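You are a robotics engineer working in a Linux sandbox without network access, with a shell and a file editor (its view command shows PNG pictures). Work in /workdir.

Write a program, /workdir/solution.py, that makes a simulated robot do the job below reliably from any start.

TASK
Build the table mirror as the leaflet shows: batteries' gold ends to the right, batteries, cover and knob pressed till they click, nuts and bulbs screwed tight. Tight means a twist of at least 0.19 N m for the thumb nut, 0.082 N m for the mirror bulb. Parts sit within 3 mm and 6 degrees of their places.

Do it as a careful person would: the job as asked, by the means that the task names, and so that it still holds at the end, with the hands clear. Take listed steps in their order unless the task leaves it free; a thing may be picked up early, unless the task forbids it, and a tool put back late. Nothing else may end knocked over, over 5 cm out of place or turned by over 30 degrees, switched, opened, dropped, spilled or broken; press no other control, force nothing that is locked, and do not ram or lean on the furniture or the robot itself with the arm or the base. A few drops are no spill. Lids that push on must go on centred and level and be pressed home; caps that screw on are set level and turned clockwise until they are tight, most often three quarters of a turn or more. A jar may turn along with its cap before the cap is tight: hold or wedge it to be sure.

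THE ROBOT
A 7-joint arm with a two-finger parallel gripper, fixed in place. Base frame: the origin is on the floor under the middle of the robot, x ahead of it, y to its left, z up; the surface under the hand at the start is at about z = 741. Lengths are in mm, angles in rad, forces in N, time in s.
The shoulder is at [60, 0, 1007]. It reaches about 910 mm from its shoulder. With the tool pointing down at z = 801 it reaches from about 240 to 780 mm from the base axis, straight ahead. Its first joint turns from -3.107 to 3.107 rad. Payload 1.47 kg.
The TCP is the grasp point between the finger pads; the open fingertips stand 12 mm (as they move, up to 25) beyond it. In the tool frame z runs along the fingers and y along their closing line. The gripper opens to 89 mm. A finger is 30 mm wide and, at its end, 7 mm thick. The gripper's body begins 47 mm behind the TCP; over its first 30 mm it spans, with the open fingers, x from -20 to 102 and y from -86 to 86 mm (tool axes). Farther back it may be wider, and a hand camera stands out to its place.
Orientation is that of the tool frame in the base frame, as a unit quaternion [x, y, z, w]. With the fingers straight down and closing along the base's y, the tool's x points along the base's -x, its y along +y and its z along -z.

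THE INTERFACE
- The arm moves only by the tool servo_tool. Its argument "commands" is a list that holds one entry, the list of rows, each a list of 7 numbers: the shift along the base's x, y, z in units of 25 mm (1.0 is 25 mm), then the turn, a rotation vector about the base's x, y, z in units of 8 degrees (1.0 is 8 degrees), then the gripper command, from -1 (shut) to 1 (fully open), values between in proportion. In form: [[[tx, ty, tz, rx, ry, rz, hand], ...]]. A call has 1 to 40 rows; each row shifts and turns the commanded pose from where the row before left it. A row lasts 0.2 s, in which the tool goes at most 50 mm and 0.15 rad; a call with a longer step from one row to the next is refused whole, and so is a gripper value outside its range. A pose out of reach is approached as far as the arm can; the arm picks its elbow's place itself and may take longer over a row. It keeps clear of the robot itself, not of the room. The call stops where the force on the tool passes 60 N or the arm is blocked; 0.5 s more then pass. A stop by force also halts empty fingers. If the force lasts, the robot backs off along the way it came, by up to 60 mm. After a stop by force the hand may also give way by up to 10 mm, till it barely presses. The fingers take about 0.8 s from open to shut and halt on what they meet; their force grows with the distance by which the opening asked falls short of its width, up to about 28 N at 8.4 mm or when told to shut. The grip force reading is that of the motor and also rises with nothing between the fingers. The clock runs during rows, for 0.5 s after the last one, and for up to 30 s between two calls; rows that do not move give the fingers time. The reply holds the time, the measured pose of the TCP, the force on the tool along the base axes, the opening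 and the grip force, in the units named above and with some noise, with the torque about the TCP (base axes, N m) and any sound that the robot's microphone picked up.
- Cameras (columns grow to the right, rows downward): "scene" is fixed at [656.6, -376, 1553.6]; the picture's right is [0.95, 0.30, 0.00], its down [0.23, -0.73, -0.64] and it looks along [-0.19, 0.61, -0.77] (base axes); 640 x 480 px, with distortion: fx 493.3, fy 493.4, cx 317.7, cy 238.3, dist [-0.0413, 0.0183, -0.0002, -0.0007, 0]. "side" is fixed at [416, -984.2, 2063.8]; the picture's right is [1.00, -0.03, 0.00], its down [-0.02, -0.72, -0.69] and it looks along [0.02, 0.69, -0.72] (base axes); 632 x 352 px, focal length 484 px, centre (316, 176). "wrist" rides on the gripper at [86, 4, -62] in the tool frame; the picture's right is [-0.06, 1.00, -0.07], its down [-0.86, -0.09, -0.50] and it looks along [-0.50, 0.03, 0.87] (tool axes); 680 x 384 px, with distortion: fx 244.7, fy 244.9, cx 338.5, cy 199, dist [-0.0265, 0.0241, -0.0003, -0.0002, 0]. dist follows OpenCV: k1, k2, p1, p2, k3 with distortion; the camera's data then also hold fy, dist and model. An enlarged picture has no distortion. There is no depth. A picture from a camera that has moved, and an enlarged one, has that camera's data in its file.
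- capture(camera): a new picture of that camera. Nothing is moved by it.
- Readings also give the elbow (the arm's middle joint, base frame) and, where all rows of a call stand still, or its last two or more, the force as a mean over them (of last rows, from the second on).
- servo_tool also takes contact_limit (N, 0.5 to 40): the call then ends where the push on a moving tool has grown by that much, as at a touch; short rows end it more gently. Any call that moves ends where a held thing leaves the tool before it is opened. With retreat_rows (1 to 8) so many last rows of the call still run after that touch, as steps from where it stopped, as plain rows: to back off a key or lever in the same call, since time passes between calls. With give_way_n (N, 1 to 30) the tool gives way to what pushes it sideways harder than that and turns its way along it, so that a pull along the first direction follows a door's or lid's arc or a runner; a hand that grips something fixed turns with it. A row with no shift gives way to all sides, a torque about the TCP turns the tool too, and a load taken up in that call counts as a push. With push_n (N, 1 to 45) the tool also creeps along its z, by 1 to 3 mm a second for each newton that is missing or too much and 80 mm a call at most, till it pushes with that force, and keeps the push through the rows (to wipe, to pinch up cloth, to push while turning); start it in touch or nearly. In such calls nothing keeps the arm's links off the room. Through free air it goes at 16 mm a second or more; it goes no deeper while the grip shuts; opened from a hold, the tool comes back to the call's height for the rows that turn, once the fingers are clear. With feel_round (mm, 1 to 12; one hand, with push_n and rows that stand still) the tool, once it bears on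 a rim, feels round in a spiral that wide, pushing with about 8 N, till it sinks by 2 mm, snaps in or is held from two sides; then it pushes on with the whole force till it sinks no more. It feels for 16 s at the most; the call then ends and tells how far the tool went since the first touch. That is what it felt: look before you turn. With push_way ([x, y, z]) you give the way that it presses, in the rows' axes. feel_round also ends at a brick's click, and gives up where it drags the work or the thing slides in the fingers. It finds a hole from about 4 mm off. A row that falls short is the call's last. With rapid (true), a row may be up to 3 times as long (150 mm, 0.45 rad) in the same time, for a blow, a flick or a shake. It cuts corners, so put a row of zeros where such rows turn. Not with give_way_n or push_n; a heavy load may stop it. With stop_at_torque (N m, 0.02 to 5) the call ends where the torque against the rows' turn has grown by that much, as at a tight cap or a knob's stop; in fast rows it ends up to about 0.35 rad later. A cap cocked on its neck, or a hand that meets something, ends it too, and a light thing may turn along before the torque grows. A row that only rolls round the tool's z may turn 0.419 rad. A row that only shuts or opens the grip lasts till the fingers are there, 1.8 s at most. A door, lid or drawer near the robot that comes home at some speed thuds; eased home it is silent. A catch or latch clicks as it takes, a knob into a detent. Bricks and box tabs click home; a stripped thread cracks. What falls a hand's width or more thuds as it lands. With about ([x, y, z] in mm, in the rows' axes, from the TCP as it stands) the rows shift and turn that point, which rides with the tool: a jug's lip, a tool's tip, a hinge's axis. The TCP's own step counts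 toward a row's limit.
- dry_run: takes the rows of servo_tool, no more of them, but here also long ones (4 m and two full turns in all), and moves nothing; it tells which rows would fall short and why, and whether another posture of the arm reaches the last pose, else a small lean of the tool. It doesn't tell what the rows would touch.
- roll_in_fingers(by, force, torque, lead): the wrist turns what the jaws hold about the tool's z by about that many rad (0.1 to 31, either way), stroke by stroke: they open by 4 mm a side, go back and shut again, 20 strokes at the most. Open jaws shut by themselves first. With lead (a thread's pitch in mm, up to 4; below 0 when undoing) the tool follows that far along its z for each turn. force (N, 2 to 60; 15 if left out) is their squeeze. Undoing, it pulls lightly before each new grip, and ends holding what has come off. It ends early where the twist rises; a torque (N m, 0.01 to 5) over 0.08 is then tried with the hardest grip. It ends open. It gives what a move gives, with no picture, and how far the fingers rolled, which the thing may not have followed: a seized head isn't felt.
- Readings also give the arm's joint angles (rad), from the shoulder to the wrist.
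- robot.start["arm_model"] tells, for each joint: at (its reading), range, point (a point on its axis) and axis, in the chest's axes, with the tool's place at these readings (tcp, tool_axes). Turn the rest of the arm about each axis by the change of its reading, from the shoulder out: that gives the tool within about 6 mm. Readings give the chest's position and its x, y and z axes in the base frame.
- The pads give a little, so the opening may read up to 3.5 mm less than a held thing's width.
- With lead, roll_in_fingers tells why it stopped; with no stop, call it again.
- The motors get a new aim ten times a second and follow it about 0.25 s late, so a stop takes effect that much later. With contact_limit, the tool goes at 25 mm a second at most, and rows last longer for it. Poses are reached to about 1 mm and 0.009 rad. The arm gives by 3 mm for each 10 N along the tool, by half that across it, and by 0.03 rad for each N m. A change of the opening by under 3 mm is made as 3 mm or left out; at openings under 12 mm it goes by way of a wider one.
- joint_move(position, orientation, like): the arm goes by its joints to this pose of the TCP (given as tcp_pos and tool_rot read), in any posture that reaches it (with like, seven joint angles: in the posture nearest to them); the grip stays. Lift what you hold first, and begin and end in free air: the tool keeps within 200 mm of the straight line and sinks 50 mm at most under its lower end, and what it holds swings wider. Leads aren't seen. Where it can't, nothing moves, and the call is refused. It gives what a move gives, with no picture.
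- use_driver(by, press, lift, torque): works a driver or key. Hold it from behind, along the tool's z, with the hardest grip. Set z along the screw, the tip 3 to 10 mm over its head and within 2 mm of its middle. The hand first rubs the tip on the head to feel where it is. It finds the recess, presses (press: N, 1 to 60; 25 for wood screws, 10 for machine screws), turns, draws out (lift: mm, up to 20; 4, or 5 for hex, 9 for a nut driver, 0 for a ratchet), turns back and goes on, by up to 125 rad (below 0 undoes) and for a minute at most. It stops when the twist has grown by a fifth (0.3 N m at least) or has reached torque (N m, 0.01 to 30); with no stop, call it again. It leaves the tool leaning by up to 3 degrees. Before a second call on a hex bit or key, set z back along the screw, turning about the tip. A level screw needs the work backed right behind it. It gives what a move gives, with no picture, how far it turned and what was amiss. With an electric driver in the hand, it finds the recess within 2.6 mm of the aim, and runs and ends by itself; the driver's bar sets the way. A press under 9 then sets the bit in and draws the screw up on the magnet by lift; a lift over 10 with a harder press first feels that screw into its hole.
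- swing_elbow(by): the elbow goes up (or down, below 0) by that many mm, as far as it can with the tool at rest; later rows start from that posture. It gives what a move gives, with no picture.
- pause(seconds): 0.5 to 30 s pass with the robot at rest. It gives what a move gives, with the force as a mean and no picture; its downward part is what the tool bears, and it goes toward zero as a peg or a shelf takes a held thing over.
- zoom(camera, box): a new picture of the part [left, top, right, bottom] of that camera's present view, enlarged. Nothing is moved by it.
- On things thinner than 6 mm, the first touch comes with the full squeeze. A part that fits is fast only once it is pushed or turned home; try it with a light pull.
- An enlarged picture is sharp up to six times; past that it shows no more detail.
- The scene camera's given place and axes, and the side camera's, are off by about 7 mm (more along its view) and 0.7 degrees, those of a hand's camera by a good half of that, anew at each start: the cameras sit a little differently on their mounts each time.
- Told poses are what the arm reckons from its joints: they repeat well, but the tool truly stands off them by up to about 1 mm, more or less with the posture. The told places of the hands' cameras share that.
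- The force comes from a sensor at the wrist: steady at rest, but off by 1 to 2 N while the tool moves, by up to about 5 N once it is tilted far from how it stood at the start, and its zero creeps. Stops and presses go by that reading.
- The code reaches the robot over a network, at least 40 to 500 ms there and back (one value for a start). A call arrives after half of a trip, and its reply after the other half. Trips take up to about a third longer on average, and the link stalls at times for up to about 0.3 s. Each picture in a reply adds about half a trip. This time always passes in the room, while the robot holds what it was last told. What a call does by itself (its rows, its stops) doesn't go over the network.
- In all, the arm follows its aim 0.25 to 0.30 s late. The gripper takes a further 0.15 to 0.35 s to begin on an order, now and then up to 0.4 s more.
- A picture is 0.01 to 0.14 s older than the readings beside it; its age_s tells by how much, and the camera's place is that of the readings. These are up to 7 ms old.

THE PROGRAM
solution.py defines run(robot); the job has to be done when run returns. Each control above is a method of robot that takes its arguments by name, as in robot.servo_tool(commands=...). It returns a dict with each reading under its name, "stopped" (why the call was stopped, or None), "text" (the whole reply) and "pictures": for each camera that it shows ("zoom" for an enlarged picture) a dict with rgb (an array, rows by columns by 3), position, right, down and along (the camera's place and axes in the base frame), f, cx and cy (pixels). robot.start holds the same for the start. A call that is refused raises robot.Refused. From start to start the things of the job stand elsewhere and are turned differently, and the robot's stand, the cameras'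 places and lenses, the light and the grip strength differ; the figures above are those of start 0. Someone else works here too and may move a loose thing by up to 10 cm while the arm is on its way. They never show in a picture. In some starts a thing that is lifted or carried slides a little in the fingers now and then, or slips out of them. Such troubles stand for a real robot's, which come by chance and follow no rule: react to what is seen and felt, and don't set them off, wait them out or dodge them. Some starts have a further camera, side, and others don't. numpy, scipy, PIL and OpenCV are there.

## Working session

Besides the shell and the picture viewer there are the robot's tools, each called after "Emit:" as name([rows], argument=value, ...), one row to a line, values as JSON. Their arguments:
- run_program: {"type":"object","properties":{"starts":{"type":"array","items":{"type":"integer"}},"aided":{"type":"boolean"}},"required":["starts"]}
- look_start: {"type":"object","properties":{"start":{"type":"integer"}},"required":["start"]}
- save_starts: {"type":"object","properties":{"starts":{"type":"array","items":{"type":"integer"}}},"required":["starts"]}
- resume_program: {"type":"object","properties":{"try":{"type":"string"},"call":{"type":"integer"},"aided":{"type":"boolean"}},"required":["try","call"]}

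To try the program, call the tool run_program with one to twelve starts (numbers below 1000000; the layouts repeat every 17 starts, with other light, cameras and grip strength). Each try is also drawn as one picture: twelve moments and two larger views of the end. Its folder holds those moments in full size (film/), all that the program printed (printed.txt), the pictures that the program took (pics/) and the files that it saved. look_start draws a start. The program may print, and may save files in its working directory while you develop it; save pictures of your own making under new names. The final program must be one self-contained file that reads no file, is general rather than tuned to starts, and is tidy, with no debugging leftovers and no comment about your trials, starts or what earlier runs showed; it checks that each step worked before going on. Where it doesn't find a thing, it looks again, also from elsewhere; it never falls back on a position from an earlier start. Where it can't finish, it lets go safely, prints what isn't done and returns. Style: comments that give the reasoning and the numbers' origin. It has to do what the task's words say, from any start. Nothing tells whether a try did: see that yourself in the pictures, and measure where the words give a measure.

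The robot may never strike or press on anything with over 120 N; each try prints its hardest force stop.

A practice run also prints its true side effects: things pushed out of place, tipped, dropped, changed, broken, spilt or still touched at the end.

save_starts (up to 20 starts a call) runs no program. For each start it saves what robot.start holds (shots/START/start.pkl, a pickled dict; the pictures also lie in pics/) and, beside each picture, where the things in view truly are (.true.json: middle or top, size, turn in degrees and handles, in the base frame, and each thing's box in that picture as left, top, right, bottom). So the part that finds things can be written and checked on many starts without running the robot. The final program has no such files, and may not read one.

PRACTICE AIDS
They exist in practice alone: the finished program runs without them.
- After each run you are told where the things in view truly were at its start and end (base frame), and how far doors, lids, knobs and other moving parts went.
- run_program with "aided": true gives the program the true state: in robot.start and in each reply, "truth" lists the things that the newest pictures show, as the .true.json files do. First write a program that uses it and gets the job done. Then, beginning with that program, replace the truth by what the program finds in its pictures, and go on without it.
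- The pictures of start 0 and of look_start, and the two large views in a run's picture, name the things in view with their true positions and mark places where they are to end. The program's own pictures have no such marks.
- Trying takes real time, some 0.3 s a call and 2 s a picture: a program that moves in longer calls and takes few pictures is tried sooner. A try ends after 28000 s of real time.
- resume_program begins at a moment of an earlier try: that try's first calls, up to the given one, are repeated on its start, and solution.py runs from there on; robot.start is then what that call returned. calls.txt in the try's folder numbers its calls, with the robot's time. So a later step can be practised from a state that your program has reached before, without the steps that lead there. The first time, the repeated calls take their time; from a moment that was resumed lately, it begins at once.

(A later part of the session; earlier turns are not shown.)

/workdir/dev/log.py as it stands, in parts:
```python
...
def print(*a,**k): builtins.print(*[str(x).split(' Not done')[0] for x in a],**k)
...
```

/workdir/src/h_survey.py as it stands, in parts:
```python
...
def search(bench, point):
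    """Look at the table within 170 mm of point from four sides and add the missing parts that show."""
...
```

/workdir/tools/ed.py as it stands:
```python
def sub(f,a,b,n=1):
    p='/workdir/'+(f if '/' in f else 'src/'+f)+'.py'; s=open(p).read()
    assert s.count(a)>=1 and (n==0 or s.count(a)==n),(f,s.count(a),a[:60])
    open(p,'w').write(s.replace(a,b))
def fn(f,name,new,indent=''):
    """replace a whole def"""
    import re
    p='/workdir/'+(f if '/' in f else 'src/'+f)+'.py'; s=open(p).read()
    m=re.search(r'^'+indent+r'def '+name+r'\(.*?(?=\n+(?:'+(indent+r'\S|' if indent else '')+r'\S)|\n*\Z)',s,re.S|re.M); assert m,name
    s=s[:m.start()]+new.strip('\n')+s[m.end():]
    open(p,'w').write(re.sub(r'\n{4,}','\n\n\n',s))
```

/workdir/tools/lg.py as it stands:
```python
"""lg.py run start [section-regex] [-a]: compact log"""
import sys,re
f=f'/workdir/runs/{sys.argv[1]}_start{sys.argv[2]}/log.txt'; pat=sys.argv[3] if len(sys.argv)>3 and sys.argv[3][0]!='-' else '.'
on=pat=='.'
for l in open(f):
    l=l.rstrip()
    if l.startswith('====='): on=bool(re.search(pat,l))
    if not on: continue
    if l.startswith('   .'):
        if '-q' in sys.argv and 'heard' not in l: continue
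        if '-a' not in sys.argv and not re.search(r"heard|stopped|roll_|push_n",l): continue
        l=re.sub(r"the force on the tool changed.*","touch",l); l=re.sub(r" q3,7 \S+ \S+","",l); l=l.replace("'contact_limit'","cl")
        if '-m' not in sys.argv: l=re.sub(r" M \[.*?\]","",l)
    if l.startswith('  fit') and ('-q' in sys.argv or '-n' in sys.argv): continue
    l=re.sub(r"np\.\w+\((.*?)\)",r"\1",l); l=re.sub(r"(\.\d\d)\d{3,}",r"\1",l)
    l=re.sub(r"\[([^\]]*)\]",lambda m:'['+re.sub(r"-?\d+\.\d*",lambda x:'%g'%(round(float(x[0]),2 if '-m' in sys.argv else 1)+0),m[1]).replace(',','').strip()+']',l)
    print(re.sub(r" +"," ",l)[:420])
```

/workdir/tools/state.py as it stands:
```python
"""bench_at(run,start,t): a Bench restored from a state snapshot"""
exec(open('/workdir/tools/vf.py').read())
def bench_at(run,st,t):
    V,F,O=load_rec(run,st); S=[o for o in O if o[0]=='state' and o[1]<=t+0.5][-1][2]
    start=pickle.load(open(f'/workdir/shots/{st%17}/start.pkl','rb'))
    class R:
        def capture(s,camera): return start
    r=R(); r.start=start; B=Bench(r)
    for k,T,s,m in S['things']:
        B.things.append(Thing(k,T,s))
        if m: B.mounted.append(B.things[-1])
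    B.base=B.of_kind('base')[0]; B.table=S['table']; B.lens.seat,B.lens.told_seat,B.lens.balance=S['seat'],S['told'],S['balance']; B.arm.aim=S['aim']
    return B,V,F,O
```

Emit:
run_program(starts=[0,1,2,4,5,6,7,8,11,12,15,16], aided=true)

```text
start 0: the program ran to its end; ended at 1778 s after 981 calls; force stops 0; side effects: none; picture: runs/014_start0/film.png
truly, at the start (base frame, mm): table mirror base middle [430.0, 304.0, 832.0], turned -53.0 degrees; grooved pillar middle [130.0, 511.0, 807.0], turned -56.0 degrees; grooved pillar middle [181.0, 430.0, 807.0], turned -34.0 degrees; mirror pane middle [206.0, 534.0, 804.0], turned 133.0 degrees; light bar middle [109.0, 436.0, 767.0], turned 125.0 degrees; brush cup middle [643.0, -75.0, 772.0], turned 48.0 degrees; battery middle [539.0, 30.0, 756.0], turned 138.0 degrees; battery middle [506.0, -11.0, 752.0], turned 51.0 degrees; battery cover middle [576.0, -31.0, 752.0], turned -140.0 degrees; thumb nut middle [558.0, 81.0, 752.0], turned 104.0 degrees; thumb nut middle [600.0, 47.0, 752.0], turned -142.0 degrees; mirror bulb middle [605.0, 103.0, 778.0], turned 74.0 degrees; mirror bulb middle [671.0, 112.0, 754.0], turned -132.0 degrees; mirror bulb middle [710.0, 9.0, 778.0], turned 150.0 degrees; dimmer knob middle [697.0, -45.0, 754.0], turned 176.0 degrees; table mirror leaflet middle [788.0, 339.0, 874.0], turned -54.0 degrees
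truly, at the end (base frame, mm): table mirror base middle [430.0, 304.0, 832.0], turned -53.0 degrees; grooved pillar middle [519.0, 255.0, 832.0], turned 126.0 degrees; grooved pillar middle [409.0, 403.0, 832.0], turned -52.0 degrees; mirror pane middle [464.0, 329.0, 834.0], turned 126.0 degrees; light bar middle [464.0, 328.0, 907.0], turned 126.0 degrees; brush cup middle [359.0, 351.0, 796.0], turned -93.0 degrees; battery middle [421.0, 297.0, 759.0], turned -53.0 degrees; battery middle [506.0, -11.0, 752.0], turned 51.0 degrees; battery cover middle [411.0, 289.0, 777.0], turned -54.0 degrees; thumb nut middle [407.0, 405.0, 915.0], turned 99.0 degrees; thumb nut middle [520.0, 253.0, 915.0], turned 151.0 degrees; mirror bulb middle [435.0, 368.0, 938.0], turned -148.0 degrees; mirror bulb middle [671.0, 112.0, 754.0], turned -132.0 degrees; mirror bulb middle [710.0, 9.0, 778.0], turned 150.0 degrees; dimmer knob middle [455.0, 223.0, 779.0], turned -51.0 degrees
gave up front battery
gave up middle bulb
gave up right bulb
The table mirror is built.

start 1: the program ran to its end; ended at 1756 s after 1070 calls; force stops 0; side effects: none; picture: runs/014_start1/film.png
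truly, at the start (base frame, mm): table mirror base middle [447.0, 401.0, 845.0], turned -40.0 degrees; grooved pillar middle [89.0, 646.0, 817.0], turned -54.0 degrees; grooved pillar middle [236.0, 575.0, 817.0], turned -57.0 degrees; mirror pane middle [206.0, 666.0, 814.0], turned 143.0 degrees; light bar middle [104.0, 549.0, 771.0], turned 133.0 degrees; brush cup middle [741.0, 73.0, 777.0], turned -11.0 degrees; battery middle [619.0, 307.0, 755.0], turned -126.0 degrees; battery middle [578.0, 162.0, 755.0], turned -96.0 degrees; battery cover middle [645.0, 146.0, 755.0], turned -87.0 degrees; thumb nut middle [751.0, 207.0, 755.0], turned -66.0 degrees; thumb nut middle [690.0, 220.0, 755.0], turned -180.0 degrees; mirror bulb middle [659.0, 303.0, 784.0], turned 90.0 degrees; mirror bulb middle [730.0, 262.0, 784.0], turned -144.0 degrees; mirror bulb middle [809.0, 167.0, 762.0], turned -52.0 degrees; dimmer knob middle [617.0, 234.0, 756.0], turned -47.0 degrees; bulb and battery tray middle [689.0, 192.0, 752.0], turned -30.0 degrees
truly, at the end (base frame, mm): table mirror base middle [447.0, 401.0, 845.0], turned -40.0 degrees; grooved pillar middle [559.0, 369.0, 845.0], turned 139.0 degrees; grooved pillar middle [398.0, 506.0, 845.0], turned -40.0 degrees; mirror pane middle [478.0, 438.0, 847.0], turned -40.0 degrees; light bar middle [479.0, 437.0, 931.0], turned -41.0 degrees; brush cup middle [357.0, 435.0, 805.0], turned -166.0 degrees; battery middle [439.0, 391.0, 762.0], turned -40.0 degrees; battery middle [419.0, 368.0, 762.0], turned -40.0 degrees; battery cover middle [429.0, 379.0, 783.0], turned -40.0 degrees; thumb nut middle [561.0, 367.0, 940.0], turned -141.0 degrees; thumb nut middle [396.0, 507.0, 940.0], turned 156.0 degrees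; mirror bulb middle [436.0, 473.0, 967.0], turned -10.0 degrees; mirror bulb middle [479.0, 437.0, 967.0], turned 118.0 degrees; mirror bulb middle [809.0, 167.0, 762.0], turned -52.0 degrees; dimmer knob middle [497.0, 317.0, 785.0], turned 122.0 degrees; bulb and battery tray middle [689.0, 192.0, 752.0], turned -30.0 degrees
gave up right bulb
The table mirror is built.

start 2: the program ran to its end; ended at 1837 s after 1071 calls; force stops 0; side effects: none; picture: runs/014_start2/film.png
truly, at the start (base frame, mm): table mirror base middle [530.0, 241.0, 829.0], turned -53.0 degrees; grooved pillar middle [295.0, 495.0, 804.0], turned -55.0 degrees; grooved pillar middle [344.0, 395.0, 804.0], turned -41.0 degrees; mirror pane middle [384.0, 487.0, 800.0], turned 125.0 degrees; light bar middle [267.0, 418.0, 762.0], turned 115.0 degrees; brush cup middle [692.0, -158.0, 767.0], turned -74.0 degrees; battery middle [624.0, 8.0, 750.0], turned 121.0 degrees; battery middle [676.0, -10.0, 746.0], turned 143.0 degrees; battery cover middle [659.0, -87.0, 746.0], turned 77.0 degrees; thumb nut middle [646.0, 48.0, 746.0], turned 175.0 degrees; thumb nut middle [726.0, -66.0, 746.0], turned 155.0 degrees; mirror bulb middle [682.0, 18.0, 753.0], turned -103.0 degrees; mirror bulb middle [750.0, -2.0, 773.0], turned 30.0 degrees; mirror bulb middle [815.0, -103.0, 770.0], turned -24.0 degrees; dimmer knob middle [760.0, -95.0, 748.0], turned 9.0 degrees; mirror frame tray middle [318.0, 441.0, 748.0], turned -55.0 degrees
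truly, at the end (base frame, mm): table mirror base middle [533.0, 242.0, 829.0], turned -54.0 degrees; grooved pillar middle [625.0, 189.0, 829.0], turned 125.0 degrees; grooved pillar middle [512.0, 346.0, 829.0], turned -54.0 degrees; mirror pane middle [568.0, 267.0, 831.0], turned 126.0 degrees; light bar middle [568.0, 267.0, 908.0], turned 126.0 degrees; brush cup middle [459.0, 292.0, 792.0], turned -166.0 degrees; battery middle [523.0, 235.0, 753.0], turned -54.0 degrees; battery middle [501.0, 219.0, 753.0], turned -55.0 degrees; battery cover middle [512.0, 227.0, 772.0], turned 126.0 degrees; thumb nut middle [510.0, 347.0, 916.0], turned -21.0 degrees; thumb nut middle [626.0, 187.0, 916.0], turned 31.0 degrees; mirror bulb middle [538.0, 309.0, 941.0], turned 24.0 degrees; mirror bulb middle [568.0, 267.0, 941.0], turned 156.0 degrees; mirror bulb middle [598.0, 226.0, 941.0], turned 38.0 degrees; dimmer knob middle [558.0, 157.0, 774.0], turned -6.0 degrees; table mirror leaflet middle [888.0, 228.0, 867.0], turned -62.0 degrees
The table mirror is built.

start 4: the program ran to its end; ended at 2107 s after 1062 calls; force stops 0; side effects: none; picture: runs/014_start4/film.png
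truly, at the start (base frame, mm): table mirror base middle [453.0, 282.0, 837.0], turned -67.0 degrees; grooved pillar middle [203.0, 588.0, 809.0], turned -64.0 degrees; grooved pillar middle [291.0, 459.0, 809.0], turned -49.0 degrees; mirror pane middle [327.0, 575.0, 806.0], turned 125.0 degrees; light bar middle [198.0, 497.0, 763.0], turned 129.0 degrees; brush cup middle [612.0, -128.0, 769.0], turned -50.0 degrees; battery middle [544.0, 39.0, 751.0], turned -54.0 degrees; battery middle [647.0, 28.0, 747.0], turned -73.0 degrees; battery cover middle [551.0, -42.0, 747.0], turned 22.0 degrees; thumb nut middle [558.0, 103.0, 747.0], turned 154.0 degrees; thumb nut middle [685.0, -41.0, 747.0], turned 88.0 degrees; mirror bulb middle [598.0, 140.0, 772.0], turned -77.0 degrees; mirror bulb middle [729.0, 103.0, 748.0], turned 26.0 degrees; mirror bulb middle [741.0, -67.0, 754.0], turned 120.0 degrees; dimmer knob middle [663.0, -90.0, 748.0], turned -3.0 degrees; mirror frame tray middle [255.0, 525.0, 748.0], turned -55.0 degrees
truly, at the end (base frame, mm): table mirror base middle [453.0, 282.0, 837.0], turned -67.0 degrees; grooved pillar middle [537.0, 204.0, 837.0], turned 113.0 degrees; grooved pillar middle [455.0, 396.0, 837.0], turned -67.0 degrees; mirror pane middle [496.0, 300.0, 839.0], turned -67.0 degrees; light bar middle [495.0, 301.0, 922.0], turned 113.0 degrees; brush cup middle [387.0, 353.0, 797.0], turned 169.0 degrees; battery middle [441.0, 277.0, 754.0], turned -66.0 degrees; battery middle [413.0, 265.0, 755.0], turned -67.0 degrees; battery cover middle [427.0, 271.0, 775.0], turned 113.0 degrees; thumb nut middle [454.0, 399.0, 931.0], turned -166.0 degrees; thumb nut middle [538.0, 202.0, 931.0], turned -48.0 degrees; mirror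 bulb middle [473.0, 352.0, 958.0], turned -118.0 degrees; mirror bulb middle [729.0, 103.0, 748.0], turned 26.0 degrees; mirror bulb middle [741.0, -67.0, 754.0], turned 120.0 degrees; dimmer knob middle [459.0, 185.0, 777.0], turned 65.0 degrees; bulb and battery tray middle [618.0, -6.0, 745.0], turned -54.0 degrees
gave up middle bulb
gave up right bulb
The table mirror is built.

start 5: the program ran to its end; ended at 1846 s after 854 calls; force stops 0; side effects: none; picture: runs/014_start5/film.png
truly, at the start (base frame, mm): table mirror base middle [327.0, 448.0, 836.0], turned -19.0 degrees; grooved pillar middle [-16.0, 638.0, 810.0], turned -36.0 degrees; grooved pillar middle [73.0, 585.0, 810.0], turned -38.0 degrees; mirror pane middle [79.0, 682.0, 807.0], turned 146.0 degrees; light bar middle [-4.0, 559.0, 767.0], turned 155.0 degrees; brush cup middle [616.0, 141.0, 772.0], turned 13.0 degrees; battery middle [479.0, 243.0, 755.0], turned 152.0 degrees; battery middle [453.0, 195.0, 751.0], turned -133.0 degrees; battery cover middle [542.0, 177.0, 751.0], turned 25.0 degrees; thumb nut middle [625.0, 239.0, 751.0], turned -129.0 degrees; thumb nut middle [571.0, 249.0, 751.0], turned 36.0 degrees; mirror bulb middle [495.0, 360.0, 758.0], turned -41.0 degrees; mirror bulb middle [596.0, 301.0, 778.0], turned 162.0 degrees; mirror bulb middle [710.0, 274.0, 775.0], turned 104.0 degrees; dimmer knob middle [498.0, 297.0, 753.0], turned -65.0 degrees; bulb and battery tray middle [560.0, 234.0, 749.0], turned -28.0 degrees
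truly, at the end (base frame, mm): table mirror base middle [327.0, 449.0, 836.0], turned -19.0 degrees; grooved pillar middle [436.0, 459.0, 836.0], turned 162.0 degrees; grooved pillar middle [248.0, 523.0, 836.0], turned -19.0 degrees; mirror pane middle [341.0, 491.0, 838.0], turned -19.0 degrees; light bar middle [342.0, 491.0, 917.0], turned 161.0 degrees; brush cup middle [236.0, 447.0, 798.0], turned 121.0 degrees; battery middle [324.0, 437.0, 758.0], turned -19.0 degrees; battery middle [453.0, 195.0, 751.0], turned -133.0 degrees; battery cover middle [319.0, 424.0, 778.0], turned -21.0 degrees; thumb nut middle [438.0, 458.0, 926.0], turned 135.0 degrees; thumb nut middle [246.0, 524.0, 926.0], turned -41.0 degrees; mirror bulb middle [495.0, 360.0, 758.0], turned -40.0 degrees; mirror bulb middle [596.0, 301.0, 778.0], turned 162.0 degrees; mirror bulb middle [710.0, 274.0, 775.0], turned 104.0 degrees; dimmer knob middle [399.0, 392.0, 779.0], turned 135.0 degrees; table mirror leaflet middle [588.0, 539.0, 872.0], turned -39.0 degrees
gave up front battery
gave up left bulb
gave up middle bulb
gave up right bulb
The table mirror is built.

start 6: the program ran to its end; ended at 2868 s after 1577 calls; force stops 1, the hardest at 83 N; side effects: mirror bulb was dropped, not set down; picture: runs/014_start6/film.png
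truly, at the start (base frame, mm): table mirror base middle [417.0, 290.0, 838.0], turned -43.0 degrees; grooved pillar middle [116.0, 506.0, 810.0], turned -35.0 degrees; grooved pillar middle [168.0, 412.0, 810.0], turned -55.0 degrees; mirror pane middle [195.0, 522.0, 807.0], turned 137.0 degrees; light bar middle [90.0, 401.0, 765.0], turned -50.0 degrees; brush cup middle [666.0, -34.0, 771.0], turned -60.0 degrees; battery middle [534.0, 141.0, 749.0], turned 47.0 degrees; battery middle [539.0, 72.0, 749.0], turned 68.0 degrees; battery cover middle [604.0, 32.0, 749.0], turned 149.0 degrees; thumb nut middle [581.0, 123.0, 749.0], turned 148.0 degrees; thumb nut middle [659.0, 128.0, 749.0], turned -68.0 degrees; mirror bulb middle [608.0, 220.0, 774.0], turned 137.0 degrees; mirror bulb middle [711.0, 84.0, 756.0], turned 48.0 degrees; mirror bulb middle [792.0, 138.0, 750.0], turned -141.0 degrees; dimmer knob middle [723.0, 11.0, 751.0], turned 87.0 degrees; bulb and battery tray middle [650.0, 77.0, 747.0], turned -43.0 degrees
truly, at the end (base frame, mm): table mirror base middle [529.0, 329.0, 806.0], turned -109.0 degrees; grooved pillar middle [493.0, 232.0, 759.0], turned 71.0 degrees; grooved pillar middle [560.0, 427.0, 759.0], turned -109.0 degrees; mirror pane middle [530.0, 330.0, 758.0], turned 71.0 degrees; light bar middle [606.0, 302.0, 754.0], turned -109.0 degrees; brush cup middle [729.0, -70.0, 771.0], turned -65.0 degrees; battery middle [454.0, 355.0, 823.0], turned -109.0 degrees; battery middle [456.0, 354.0, 853.0], turned -109.0 degrees; battery cover middle [474.0, 348.0, 837.0], turned 71.0 degrees; thumb nut middle [649.0, 399.0, 753.0], turned 72.0 degrees; thumb nut middle [580.0, 200.0, 753.0], turned 65.0 degrees; mirror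 bulb middle [664.0, 340.0, 751.0], turned 137.0 degrees; mirror bulb middle [759.0, 50.0, 756.0], turned 20.0 degrees; mirror bulb middle [796.0, 141.0, 750.0], turned -132.0 degrees; dimmer knob middle [780.0, -15.0, 751.0], turned 85.0 degrees; bulb and battery tray middle [715.0, 32.0, 747.0], turned -39.0 degrees
gave up left bulb
gave up middle bulb
gave up right bulb
gave up cup
Stopped, since the base is not to be seen.

start 7: the program ran to its end; ended at 1722 s after 1007 calls; force stops 0; side effects: none; picture: runs/014_start7/film.png
truly, at the start (base frame, mm): table mirror base middle [441.0, 287.0, 839.0], turned -126.0 degrees; grooved pillar middle [106.0, 571.0, 812.0], turned -30.0 degrees; grooved pillar middle [231.0, 507.0, 812.0], turned -46.0 degrees; mirror pane middle [207.0, 597.0, 809.0], turned 139.0 degrees; light bar middle [104.0, 493.0, 769.0], turned -39.0 degrees; brush cup middle [687.0, 28.0, 774.0], turned -116.0 degrees; battery middle [503.0, 165.0, 753.0], turned 37.0 degrees; battery middle [618.0, -16.0, 753.0], turned -140.0 degrees; battery cover middle [556.0, 34.0, 753.0], turned -120.0 degrees; thumb nut middle [566.0, 163.0, 753.0], turned 21.0 degrees; thumb nut middle [578.0, 94.0, 753.0], turned 74.0 degrees; mirror bulb middle [629.0, 56.0, 759.0], turned -74.0 degrees; mirror bulb middle [648.0, 134.0, 780.0], turned -145.0 degrees; mirror bulb middle [713.0, 108.0, 777.0], turned -36.0 degrees; dimmer knob middle [634.0, 21.0, 755.0], turned -62.0 degrees; bulb and battery tray middle [592.0, 82.0, 751.0], turned -47.0 degrees
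truly, at the end (base frame, mm): table mirror base middle [441.0, 287.0, 839.0], turned -126.0 degrees; grooved pillar middle [418.0, 180.0, 839.0], turned 54.0 degrees; grooved pillar middle [537.0, 341.0, 839.0], turned -126.0 degrees; mirror pane middle [477.0, 261.0, 841.0], turned -126.0 degrees; light bar middle [477.0, 261.0, 920.0], turned -127.0 degrees; brush cup middle [468.0, 376.0, 800.0], turned 55.0 degrees; battery middle [431.0, 294.0, 760.0], turned -126.0 degrees; battery middle [408.0, 311.0, 760.0], turned -125.0 degrees; battery cover middle [419.0, 302.0, 780.0], turned -126.0 degrees; thumb nut middle [538.0, 343.0, 929.0], turned 49.0 degrees; thumb nut middle [417.0, 178.0, 929.0], turned -9.0 degrees; mirror bulb middle [630.0, 57.0, 759.0], turned -75.0 degrees; mirror bulb middle [509.0, 303.0, 954.0], turned -162.0 degrees; mirror bulb middle [713.0, 108.0, 777.0], turned -36.0 degrees; dimmer knob middle [365.0, 235.0, 781.0], turned -10.0 degrees
gave up middle bulb
gave up right bulb
The table mirror is built.

start 8: the program ran to its end; ended at 1272 s after 716 calls; force stops 0; side effects: none; picture: runs/014_start8/film.png
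truly, at the start (base frame, mm): table mirror base middle [405.0, 416.0, 843.0], turned -24.0 degrees; grooved pillar middle [125.0, 609.0, 818.0], turned -56.0 degrees; grooved pillar middle [184.0, 560.0, 818.0], turned -29.0 degrees; mirror pane middle [193.0, 637.0, 814.0], turned 149.0 degrees; light bar middle [123.0, 521.0, 776.0], turned 144.0 degrees; brush cup middle [641.0, 83.0, 781.0], turned 42.0 degrees; battery middle [583.0, 241.0, 761.0], turned 59.0 degrees; battery middle [640.0, 257.0, 761.0], turned -169.0 degrees; battery cover middle [610.0, 155.0, 761.0], turned -152.0 degrees; thumb nut middle [626.0, 311.0, 761.0], turned 23.0 degrees; thumb nut middle [666.0, 201.0, 761.0], turned 96.0 degrees; mirror bulb middle [632.0, 371.0, 762.0], turned 141.0 degrees; mirror bulb middle [724.0, 338.0, 762.0], turned 21.0 degrees; mirror bulb middle [777.0, 138.0, 769.0], turned -124.0 degrees; dimmer knob middle [727.0, 126.0, 762.0], turned -93.0 degrees; mirror frame tray middle [152.0, 568.0, 762.0], turned -31.0 degrees
truly, at the end (base frame, mm): table mirror base middle [405.0, 417.0, 843.0], turned -24.0 degrees; grooved pillar middle [510.0, 417.0, 843.0], turned 155.0 degrees; grooved pillar middle [336.0, 496.0, 843.0], turned -24.0 degrees; mirror pane middle [424.0, 456.0, 845.0], turned 156.0 degrees; light bar middle [423.0, 456.0, 920.0], turned 156.0 degrees; brush cup middle [317.0, 425.0, 806.0], turned 157.0 degrees; battery middle [400.0, 406.0, 768.0], turned -24.0 degrees; battery middle [389.0, 381.0, 768.0], turned -24.0 degrees; battery cover middle [395.0, 394.0, 787.0], turned -24.0 degrees; thumb nut middle [512.0, 415.0, 929.0], turned 126.0 degrees; thumb nut middle [663.0, 205.0, 761.0], turned 97.0 degrees; mirror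 bulb middle [632.0, 371.0, 762.0], turned 141.0 degrees; mirror bulb middle [724.0, 338.0, 762.0], turned 21.0 degrees; mirror bulb middle [776.0, 144.0, 768.0], turned -81.0 degrees; dimmer knob middle [468.0, 356.0, 788.0], turned -45.0 degrees; table mirror leaflet middle [708.0, 520.0, 882.0], turned -37.0 degrees
gave up left nut
gave up left bulb
gave up middle bulb
gave up right bulb
The table mirror is built.

start 11: the program ran to its end; ended at 2234 s after 1114 calls; force stops 0; side effects: none; picture: runs/014_start11/film.png
truly, at the start (base frame, mm): table mirror base middle [494.0, 230.0, 847.0], turned -52.0 degrees; grooved pillar middle [234.0, 475.0, 820.0], turned -54.0 degrees; grooved pillar middle [276.0, 377.0, 820.0], turned -71.0 degrees; mirror pane middle [305.0, 467.0, 817.0], turned 121.0 degrees; light bar middle [199.0, 396.0, 778.0], turned 109.0 degrees; brush cup middle [641.0, -175.0, 783.0], turned 25.0 degrees; battery middle [563.0, -26.0, 762.0], turned -133.0 degrees; battery middle [673.0, -83.0, 762.0], turned 131.0 degrees; battery cover middle [585.0, -110.0, 762.0], turned 43.0 degrees; thumb nut middle [726.0, -129.0, 762.0], turned 23.0 degrees; thumb nut middle [651.0, -14.0, 762.0], turned -143.0 degrees; mirror bulb middle [660.0, 128.0, 764.0], turned 43.0 degrees; mirror bulb middle [693.0, -9.0, 789.0], turned 65.0 degrees; mirror bulb middle [767.0, -103.0, 786.0], turned -43.0 degrees; dimmer knob middle [575.0, 39.0, 763.0], turned -71.0 degrees; mirror frame tray middle [234.0, 424.0, 763.0], turned -59.0 degrees
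truly, at the end (base frame, mm): table mirror base middle [494.0, 230.0, 847.0], turned -52.0 degrees; grooved pillar middle [590.0, 179.0, 847.0], turned 128.0 degrees; grooved pillar middle [468.0, 336.0, 847.0], turned -53.0 degrees; mirror pane middle [529.0, 257.0, 849.0], turned -52.0 degrees; light bar middle [529.0, 257.0, 927.0], turned 128.0 degrees; brush cup middle [417.0, 279.0, 809.0], turned 164.0 degrees; battery middle [485.0, 223.0, 769.0], turned -51.0 degrees; battery middle [463.0, 205.0, 769.0], turned -51.0 degrees; battery cover middle [474.0, 214.0, 788.0], turned 128.0 degrees; thumb nut middle [729.0, -130.0, 762.0], turned 22.0 degrees; thumb nut middle [467.0, 337.0, 936.0], turned 81.0 degrees; mirror bulb middle [479.0, 94.0, 763.0], turned 4.0 degrees; mirror bulb middle [693.0, -9.0, 789.0], turned 65.0 degrees; mirror bulb middle [767.0, -103.0, 786.0], turned -43.0 degrees; dimmer knob middle [523.0, 144.0, 790.0], turned -158.0 degrees; table mirror leaflet middle [844.0, 248.0, 882.0], turned -60.0 degrees
gave up right nut
gave up left bulb
gave up middle bulb
gave up right bulb
The table mirror is built.

start 12: the program ran to its end; ended at 3467 s after 2197 calls; force stops 1, the hardest at 92 N; side effects: none; picture: runs/014_start12/film.png
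truly, at the start (base frame, mm): table mirror base middle [470.0, 221.0, 834.0], turned -82.0 degrees; grooved pillar middle [261.0, 502.0, 809.0], turned -72.0 degrees; grooved pillar middle [320.0, 402.0, 809.0], turned -55.0 degrees; mirror pane middle [326.0, 496.0, 806.0], turned 124.0 degrees; light bar middle [207.0, 417.0, 768.0], turned 124.0 degrees; brush cup middle [634.0, -131.0, 773.0], turned 43.0 degrees; battery middle [567.0, 3.0, 757.0], turned 118.0 degrees; battery middle [528.0, -17.0, 757.0], turned 118.0 degrees; battery cover middle [581.0, -82.0, 753.0], turned -72.0 degrees; thumb nut middle [677.0, -66.0, 753.0], turned -155.0 degrees; thumb nut middle [633.0, -47.0, 753.0], turned 71.0 degrees; mirror bulb middle [606.0, 124.0, 754.0], turned -3.0 degrees; mirror bulb middle [703.0, 43.0, 787.0], turned 152.0 degrees; mirror bulb middle [725.0, -78.0, 779.0], turned -33.0 degrees; dimmer knob middle [619.0, 25.0, 754.0], turned -178.0 degrees; bulb and battery tray middle [626.0, -48.0, 751.0], turned -62.0 degrees
truly, at the end (base frame, mm): table mirror base middle [386.0, 196.0, 834.0], turned -66.0 degrees; grooved pillar middle [463.0, 125.0, 834.0], turned 113.0 degrees; grooved pillar middle [386.0, 301.0, 834.0], turned -66.0 degrees; mirror pane middle [424.0, 215.0, 836.0], turned 114.0 degrees; light bar middle [425.0, 214.0, 912.0], turned 114.0 degrees; brush cup middle [326.0, 260.0, 798.0], turned -126.0 degrees; battery middle [375.0, 191.0, 760.0], turned -66.0 degrees; battery middle [350.0, 181.0, 760.0], turned -67.0 degrees; battery cover middle [363.0, 186.0, 778.0], turned -66.0 degrees; thumb nut middle [386.0, 302.0, 920.0], turned 71.0 degrees; thumb nut middle [633.0, -48.0, 753.0], turned 71.0 degrees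; mirror bulb middle [404.0, 260.0, 944.0], turned 100.0 degrees; mirror bulb middle [425.0, 214.0, 948.0], turned 73.0 degrees; mirror bulb middle [724.0, -78.0, 779.0], turned -33.0 degrees; dimmer knob middle [392.0, 109.0, 780.0], turned -57.0 degrees
gave up right nut
gave up middle bulb
gave up right bulb
The table mirror is built.

start 15: the program ran to its end; ended at 1499 s after 858 calls; force stops 0; side effects: none; picture: runs/014_start15/film.png
truly, at the start (base frame, mm): table mirror base middle [519.0, -51.0, 826.0], turned -97.0 degrees; grooved pillar middle [358.0, 289.0, 801.0], turned -82.0 degrees; grooved pillar middle [394.0, 211.0, 801.0], turned -84.0 degrees; mirror pane middle [449.0, 256.0, 799.0], turned 100.0 degrees; light bar middle [319.0, 235.0, 762.0], turned -74.0 degrees; brush cup middle [451.0, -495.0, 766.0], turned -90.0 degrees; battery middle [471.0, -313.0, 747.0], turned 91.0 degrees; battery middle [409.0, -326.0, 747.0], turned -138.0 degrees; battery cover middle [452.0, -415.0, 747.0], turned -158.0 degrees; thumb nut middle [511.0, -292.0, 747.0], turned 63.0 degrees; thumb nut middle [517.0, -353.0, 747.0], turned 167.0 degrees; mirror bulb middle [514.0, -328.0, 756.0], turned 64.0 degrees; mirror bulb middle [563.0, -361.0, 772.0], turned 167.0 degrees; mirror bulb middle [574.0, -471.0, 754.0], turned -88.0 degrees; dimmer knob middle [502.0, -478.0, 748.0], turned -13.0 degrees; bulb and battery tray middle [494.0, -378.0, 745.0], turned -76.0 degrees
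truly, at the end (base frame, mm): table mirror base middle [519.0, -51.0, 826.0], turned -97.0 degrees; grooved pillar middle [549.0, -148.0, 826.0], turned 82.0 degrees; grooved pillar middle [571.0, 35.0, 826.0], turned -96.0 degrees; mirror pane middle [560.0, -56.0, 828.0], turned 83.0 degrees; light bar middle [560.0, -56.0, 900.0], turned -97.0 degrees; brush cup middle [500.0, 31.0, 791.0], turned -171.0 degrees; battery cover middle [495.0, -49.0, 772.0], turned -97.0 degrees; thumb nut middle [571.0, 37.0, 908.0], turned -48.0 degrees; thumb nut middle [549.0, -149.0, 908.0], turned 83.0 degrees; mirror bulb middle [515.0, -328.0, 756.0], turned 65.0 degrees; mirror bulb middle [563.0, -361.0, 772.0], turned 167.0 degrees; mirror bulb middle [574.0, -471.0, 754.0], turned -88.0 degrees; dimmer knob middle [482.0, -127.0, 773.0], turned 92.0 degrees
gave up left bulb
gave up middle bulb
gave up right bulb
The table mirror is built.

start 16: the program ran to its end; ended at 1980 s after 1225 calls; force stops 0; side effects: none; picture: runs/014_start16/film.png
truly, at the start (base frame, mm): table mirror base middle [509.0, 398.0, 842.0], turned -126.0 degrees; grooved pillar middle [214.0, 627.0, 816.0], turned -23.0 degrees; grooved pillar middle [277.0, 525.0, 816.0], turned -36.0 degrees; mirror pane middle [281.0, 635.0, 813.0], turned 131.0 degrees; light bar middle [179.0, 542.0, 774.0], turned 129.0 degrees; brush cup middle [774.0, 148.0, 779.0], turned -116.0 degrees; battery middle [610.0, 227.0, 762.0], turned 146.0 degrees; battery middle [585.0, 189.0, 758.0], turned 70.0 degrees; battery cover middle [682.0, 137.0, 758.0], turned 44.0 degrees; thumb nut middle [602.0, 286.0, 758.0], turned 114.0 degrees; thumb nut middle [722.0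, 181.0, 758.0], turned 41.0 degrees; mirror bulb middle [668.0, 313.0, 785.0], turned -174.0 degrees; mirror bulb middle [730.0, 271.0, 785.0], turned 120.0 degrees; mirror bulb middle [756.0, 198.0, 767.0], turned -126.0 degrees; dimmer knob middle [701.0, 221.0, 760.0], turned -99.0 degrees; mirror frame tray middle [219.0, 582.0, 760.0], turned -49.0 degrees
truly, at the end (base frame, mm): table mirror base middle [497.0, 383.0, 842.0], turned -127.0 degrees; grooved pillar middle [473.0, 280.0, 841.0], turned 50.0 degrees; grooved pillar middle [591.0, 434.0, 841.0], turned -129.0 degrees; mirror pane middle [532.0, 357.0, 843.0], turned 53.0 degrees; light bar middle [531.0, 356.0, 920.0], turned 52.0 degrees; brush cup middle [526.0, 469.0, 804.0], turned -86.0 degrees; battery middle [488.0, 391.0, 765.0], turned -127.0 degrees; battery middle [466.0, 408.0, 765.0], turned -128.0 degrees; battery cover middle [477.0, 399.0, 784.0], turned 52.0 degrees; thumb nut middle [592.0, 436.0, 929.0], turned 82.0 degrees; thumb nut middle [472.0, 278.0, 929.0], turned -18.0 degrees; mirror bulb middle [563.0, 397.0, 954.0], turned 154.0 degrees; mirror bulb middle [531.0, 356.0, 954.0], turned 146.0 degrees; mirror bulb middle [500.0, 316.0, 954.0], turned 118.0 degrees; dimmer knob middle [422.0, 335.0, 786.0], turned -34.0 degrees
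The table mirror is built.
```

```bash
cd /workdir
cat > tools/sm.py <<'E'
"""sm.py run [starts]: setbacks and lay-outs per seat"""
import sys,re,glob,itertools
run=sys.argv[1]
for f in sorted(glob.glob(f'/workdir/runs/{run}_start*/log.txt'),key=lambda f:int(re.search(r'start(\d+)',f)[1])):
    st=re.search(r'start(\d+)',f)[1]
    if sys.argv[2:] and st not in sys.argv[2:]: continue
    ev=[]; cur='prep'; t=0
    for l in open(f):
        if m:=re.match(r'===== mount (.*) t (\d+)',l): cur,t=m[1],m[2]
        elif m:=re.match(r'SETBACK in (\w+) : (.*)',l): ev.append((cur,m[1]+':'+re.sub(r'\b(the|is|its) ','',m[2])[:34],t))
        elif 'Traceback' in l: ev.append((cur,'EXC',t))
        elif 'thud' in l: ev.append((cur,'thud',t))
    out=[]
    for c,g in itertools.groupby(ev,lambda e:e[0]):
        g=list(g); out.append(f'{c}@{g[0][2]}: '+', '.join(k+(f' x{n}' if (n:=len(list(h)))>1 else '') for k,h in itertools.groupby(e[1] for e in g)))
    print(f'#{st}',' | '.join(out))
E
python3 tools/sm.py 014
```

```text
#0 front battery@173: make_room:fingers cannot get at battery x4 | middle bulb@1404: make_room:fingers cannot get at bulb x4 | right bulb@1540: make_room:fingers cannot get at bulb x4
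#1 front battery@252: inspect:battery no longer where it was | right bulb@1543: make_room:fingers cannot get at bulb x4
#2 
#4 right nut@1086: take:stopped in row 6: held thing left  | middle bulb@1695: make_room:fingers cannot get at bulb x4 | right bulb@1838: make_room:fingers cannot get at bulb x4
#5 front battery@193: make_room:fingers cannot get at battery x4 | right nut@989: take:fingers met something beside nut | left bulb@1236: make_room:fingers cannot get at bulb x4 | middle bulb@1391: make_room:fingers cannot get at bulb x4 | right bulb@1541: make_room:fingers cannot get at bulb x4 | knob@1732: take:fingers met something beside knob
#6 rear battery@103: inspect:battery no longer where it was | pane@520: lower:pane does not go down into place | left bulb@1362: lower:left bulb does not go down into pl x2, set_down:stopped in row 7: force on tool pa, thud, track_base:held thing left tool; commanded po, thud, track_base:held thing left tool; commanded po | middle bulb@1783: inspect:bulb no longer where it was, track_base:base not to be seen, thud, track_base:held thing left tool; commanded po, thud, track_base:held thing left tool; commanded po | right bulb@1971: thud, track_base:held thing left tool; commanded po, inspect:bulb no longer where it was, make_room:fingers cannot get at bulb x2 | cup@2395: inspect:cup no longer where it was, track_base:base not to be seen x3 | knob@2587: inspect:knob no longer where it was, track_base:base not to be seen x3
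#7 left pillar@276: check_seat:left pillar does not sit in place | middle bulb@1336: make_room:fingers cannot get at bulb x4 | right bulb@1482: make_room:fingers cannot get at bulb x4
#8 left nut@448: take:fingers did not get nut x4 | left bulb@811: make_room:fingers cannot get at bulb x4 | middle bulb@929: make_room:fingers cannot get at bulb x4 | right bulb@1050: make_room:fingers cannot get at bulb x4
#11 right nut@1096: take:fingers did not get nut x4 | left bulb@1253: make_room:fingers cannot get at bulb x4 | middle bulb@1699: make_room:fingers cannot get at bulb x4 | right bulb@1864: make_room:fingers cannot get at bulb x2, inspect:bulb no longer where it was, make_room:fingers cannot get at bulb
#12 light bar@537: take:stopped in row 5: held thing left  | right nut@1291: mount:no nut to be found x4 | middle bulb@2815: lower:middle bulb does not go down into , screw:middle bulb does not screw down, inspect:bulb no longer where it was, mount:stopped in row 1: held thing left  | right bulb@3113: mount:held thing left tool; commanded po, thud, track_base:held thing left tool; commanded po, track_base:base not to be seen, set_down:held thing left tool; commanded po, track_base:base not to be seen, set_down:force on tool passed limit at 92 N
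#15 left bulb@1060: make_room:fingers cannot get at bulb x4 | middle bulb@1168: make_room:fingers cannot get at bulb x4 | right bulb@1277: make_room:fingers cannot get at bulb x4
#16 rear battery@118: take:battery has been moved | left nut@588: screw:left nut does not screw down, inspect:nut no longer where it was
```

```bash
cd /workdir && cat > tmp/t23.py <<'E'
import re,glob,numpy as np
for kind in('nut','bulb'):
  print(kind,'(part deg/tool deg:mean Nm)')
  for st in (0,1,2,4,5,6,7,8,11,12,15,16):
    R=[[float(x) for x in re.findall(r'-?\d+\.\d*',l)]+['True' in l] for l in open(f'/workdir/runs/014_start{st}/log.txt') if l.startswith('TWIST '+kind)]
    if R: print(' ',st,' '.join('%.0f/%.0f:%.2f'%(r[0],r[2],r[3]) for r in [R[i] for i in (0,3,5,8,11,13,15) if i<len(R)]),'crack' if R[-1][-1] else '')
E
python3 tmp/t23.py
```

```text
nut (part deg/tool deg:mean Nm)
  0 0/1:0.06 1/3:0.15 1/5:0.18 1/12:0.05 0/19:-0.07 4/30:0.15 4/42:0.10 
  1 0/1:-0.11 0/3:0.04 0/5:0.09 2/12:0.15 2/18:0.09 2/30:-0.08 3/41:0.13 
  2 0/1:0.01 0/3:-0.04 0/5:0.02 -1/12:0.06 0/19:0.10 1/30:0.01 1/42:0.00 
  4 -1/1:-0.04 -1/4:-0.01 0/5:0.05 6/12:-0.03 11/19:0.13 12/30:0.12 11/42:0.02 
  5 0/1:0.08 0/3:0.12 1/5:0.12 3/12:0.13 4/19:0.10 4/30:-0.00 5/42:0.17 
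  6 0/1:-0.05 0/3:0.03 1/5:0.14 2/12:0.10 3/19:0.04 2/30:-0.11 2/42:0.12 
  7 0/1:0.06 1/3:0.13 2/5:0.19 3/12:0.09 3/19:0.01 3/31:-0.02 4/42:0.09 
  11 0/1:0.07 1/3:0.17 2/5:0.18 3/12:0.09 4/19:0.02 3/31:-0.03 4/42:0.07 
  12 0/1:0.15 3/3:0.14 4/5:0.13 4/12:0.10 5/19:0.01 4/30:0.02 5/42:0.11 
  15 0/1:-0.12 0/4:0.04 0/5:0.06 2/12:0.13 2/19:0.05 3/30:-0.08 3/42:0.18 
  16 0/0:0.05 1/3:0.12 2/5:0.12 3/12:0.13 4/19:0.06 4/30:0.01 5/41:0.15 
bulb (part deg/tool deg:mean Nm)
  0 0/0:0.27 1/2:0.53 1/4:0.54 1/11:0.43 1/18:0.33 1/30:0.30 1/41:0.41 
  1 1/1:0.05 3/3:0.04 4/5:0.23 4/12:0.29 4/18:0.30 4/30:0.30 4/41:0.42 
  2 0/1:0.06 1/3:0.43 1/4:0.42 1/12:0.29 1/18:0.23 1/30:0.25 1/41:0.26 
  4 0/0:0.12 3/3:0.10 4/5:0.11 5/11:0.59 5/18:0.56 5/29:0.51 5/41:0.55 
  7 0/1:0.10 3/3:0.09 3/4:0.41 3/11:0.36 3/18:0.28 3/30:0.23 3/41:0.28 
  12 1/1:0.10 2/3:0.31 3/5:0.38 3/12:0.33 3/19:0.23 3/30:0.39 3/42:0.22 
  16 0/1:0.05 2/3:0.15 2/5:0.17 2/12:0.28 3/18:0.30 3/30:0.27 3/41:0.29 
```

```bash
cd /workdir && python3 tools/lg.py 014 6 "left bulb t 1[345]" -n | grep -v '> look_in\|> track\|> plan\|> offset\|> search' | sed "s/array//g; s/cpu.*//; s/{'push_n.*3}/FR/; s/err \[[^]]*\]//; s/the tool went since the first touch//" | cut -c1-130 | awk 'NR<24 || /set_down|SETBACK|track_base|passed/' | head -42
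```

```text
===== mount left bulb t 1362.0
 > inspect bulb t 1362.0
 < offset [237.4 -182.4 0] 
 < plan_move ('cost 0.01 g0.00 w30 open 42 part 36 tilt 0 0', ([0 0 30.3])) 
 > take bulb t 1372.4
 < look_in_hand (([0.1 -0.2 21.9]), ([-1.3 0.1 -57.3])) 
 < track_base (True, ([421.3 290.2 736]), -47.37) 
 < look_in_hand (([0 -0.1 21.8]), ([-1.5 0.2 -57.3])) 
 < track_base (True, ([421.1 290.2 736]), -47.36) 
 > lower left bulb t 1398.8
 . 1404.8 servo 9 {cl: 6} [418.1 361.6 988.4]  F [0.5 -1.7 0.2] w 29.2 27.8 stopped in row 7: touch
 < look_in_hand (([0.2 -0.2 22.1]), ([-2.4 0.3 -57.2])) 
 . 1421.5 servo 3 FR [418.7 360.5 988.2]  F [0.2 -1.1 5.6] w 29.2 27.8 : [0.5 -1.2 -0.3] | stopped in row 3: it sank and bears aga
 . 1423.0 servo 5 {cl: 6} [418.6 360.5 988.2]  F [0.2 -2.5 0.4] w 29.2 28.2 stopped in row 3: touch
 < look_in_hand (([0.2 -0.2 21.8]), ([-2.8 0.2 -57.2])) 
 . 1442.0 servo 3 FR [422.4 363.4 988.1]  F [0.9 -1.2 5.7] w 29.2 28.3 : [3.8 3 -0.2]
 . 1443.4 servo 5 {cl: 6} [422.4 363.4 988.1]  F [1 -1.2 1] w 29.2 27.9 stopped in row 3: touch
 < look_in_hand (([0.2 -0.1 21.6]), ([-3.2 0.2 -57.2])) 
 . 1462.5 servo 3 FR [428.8 366.7 987.9]  F [1.1 -1.3 5.7] w 28.8 27.8 : [6.6 3.3 -0.1]
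 . 1464.0 servo 5 {cl: 6} [429.2 367 987.9]  F [-0.7 -2.9 0.7] w 28.8 27.9 stopped in row 3: touch
 < look_in_hand (([0.2 -0.2 21.2]), ([-3.4 0.2 -57.2])) 
 . 1483.1 servo 3 FR [430.5 368.1 987.9]  F [-2.9 -2.3 6] w 28.8 28.1 : [0.8 0.7 -0.1]
 . 1484.7 servo 6 {cl: 6} [430.2 367.8 987.8]  F [0.1 -3.8 0.8] w 28.8 27.6 stopped in row 4: touch
SETBACK in lower : the left bulb does not go down into its place
 > set_down t 1505.5
 < track_base (False, ([429 306.8 736]), -45.38) 
 < track_base (True, ([429.4 306.7 736]), -45.34) 
 < track_base (True, ([429.2 307.1 736]), -45.34) 
SETBACK in lower : the left bulb does not go down into its place
 > set_down t 1644.9
SETBACK in set_down : stopped in row 7: the force on the tool passed its limit at 83 N (the readings are from after the stop); the
```

```bash
cd /workdir && python3 tools/lg.py 014 12 "middle bulb t 2[89]" -n | grep -v '> look_in\|> track\|> plan\|> offset\|> search' | sed "s/array//g; s/cpu.*//; s/{'push_n.*3}/FR/; s/{'by.*75}//; s/err \[[^]]*\]//; s/the tool went since the first touch//" | cut -c1-130 | head -50
```

```text
===== mount middle bulb t 2815.2
 > inspect bulb t 2815.2
 < offset [264.3 -157.6 0] 
 < plan_move ('cost 0.00 g0.00 w27 open 39 part 33 tilt 0 0', ([0 0 26.8])) 
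 > take bulb t 2820.8
 < look_in_hand (([0.2 -0.1 21.4]), ([-1.4 0 -57.3])) 
 < track_base (True, ([469.6 218.8 740.7]), -80.81) 
 < look_in_hand (([0 -0.1 21.5]), ([-1.8 0 -57.3])) 
 < track_base (True, ([469.6 218.8 740.7]), -80.80) 
 > lower middle bulb t 2846.6
 . 2853.8 servo 9 {cl: 6} [512.3 226 973.9]  F [-0.3 -0.3 1.4] w 26.5 27.6 stopped in row 7: touch
 < look_in_hand (([0.2 -0.1 21.5]), ([-2.6 0 -57.2])) 
 . 2866.6 servo 3 FR [519.4 218.4 973.8]  F [-0.7 -0.5 6.4] w 26.5 27.5 : [6.9 -7.6 -0.1]
 . 2868.0 servo 5 {cl: 6} [519.2 218.4 973.9]  F [2.4 3.9 0.6] w 26.5 27.7 stopped in row 3: touch
 < look_in_hand (([0.2 -0.1 21.4]), ([-3.1 -0.1 -57.2])) 
 . 2884.3 servo 3 FR [527.7 218.4 973.5]  F [-0.1 -0.1 6.4] w 26.5 28.3 : [8.5 0.1 0.1]
 . 2885.8 servo 5 {cl: 6} [527.3 218.3 973.4]  F [-2.9 -0.3 1.9] w 26.5 28.2 stopped in row 4: touch
 < look_in_hand (([-0.1 -0.1 21.2]), ([-2.4 -0.2 -57.2])) 
 . 2904.6 servo 3 FR [528.4 218.5 973.3]  F [-3.4 -0.6 6.8] w 26.5 27.8 : [0.7 0.1 -0.3]
 . 2906.1 servo 5 {cl: 6} [528.4 218.5 973.3]  F [-1.8 -2.6 1.5] w 26.5 28.1 stopped in row 3: touch
 < look_in_hand (([-0.3 -0.1 20.7]), ([-1.9 -0.2 -57.3])) 
 . 2914.8 servo 3 FR [530 217.1 972.9]  F [-2.6 -3 6.7] w 26.5 27.3 : [1.6 -1.5 -0.4] | stopped in row 3: it sank and bears again,
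 . 2916.2 servo 5 {cl: 6} [530.1 217.1 972.9]  F [-2 -2.9 1.6] w 26.5 27.7 stopped in row 3: touch
 < look_in_hand (([-0.3 -0.2 20.6]), ([-2.6 -0.3 -57.2])) 
 . 2925.1 servo 3 FR [530.1 213.4 973]  F [-0.1 -1.6 6.5] w 26.5 28.2 : [0.2 -3.8 0] | stopped in row 3: it sank and bears again, 
SETBACK in lower : the middle bulb does not go down into its place
 > recover t 2925.1
 > put_back t 2926.7
 > set_down t 2926.7
 < look_in_hand (([-0.1 -0.2 20.5]), ([-4.7 -0.1 -57.1])) 
 . 2940.2 servo 15 {cl: 3} [323.7 250.7 792]  F [-0.7 -0.6 2.7] w 26.5 27.6 stopped in row 15: touch
===== mount middle bulb t 2945.8
 > inspect bulb t 2945.8
 < offset [191.6 -172.8 0] 
 < plan_move ('cost 0.00 g0.00 w27 open 39 part 33 tilt 0 0', ([0 0 26.8])) 
 > take bulb t 2949.7
 < look_in_hand (([0.3 0.1 21.6]), ([-1.4 0.1 -57.3])) 
 < track_base (False, ([495.4 208.9 740.7]), -76.15) 
 < look_in_hand (([0.3 0.1 21.7]), ([-1.9 0.2 -57.3])) 
 < track_base (True, ([495.7 208.8 740.7]), -76.35) 
 < look_in_hand (([0.1 0.1 21.8]), ([-1.9 0.2 -57.3])) 
 < track_base (True, ([495.9 208.9 740.7]), -76.37) 
 > lower middle bulb t 2983.0
 . 2989.2 servo 9 {cl: 6} [538.3 220 974]  F [-0.1 -0.1 1.2] w 26.5 28.4 stopped in row 7: touch
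 < look_in_hand (([0.3 0.2 21.7]), ([-3.4 0.1 -57.2])) 
 . 2998.4 servo 3 FR [540.6 221.1 973.9]  F [-0.5 -0.8 6.8] w 26.5 27.3 : [2.4 1 -0.1] | stopped in row 3: it sank and bears again
 . 2999.8 servo 5 {cl: 6} [540.7 221.2 973.9]  F [0.1 0.1 1.9] w 26.5 27.9 stopped in row 4: touch
 < look_in_hand (([0.2 0.2 21.6]), ([-3.6 0.1 -57.2])) 
 . 3011.1 servo 3 FR [547.6 226.4 974]  F [0.1 -0.5 6.8] w 26.5 27.7 : [7.1 5.5 0.1]
 . 3012.6 servo 5 {cl: 6} [548 226.5 974]  F [-2.5 -1.5 1.9] w 26.5 27.5 stopped in row 4: touch
```

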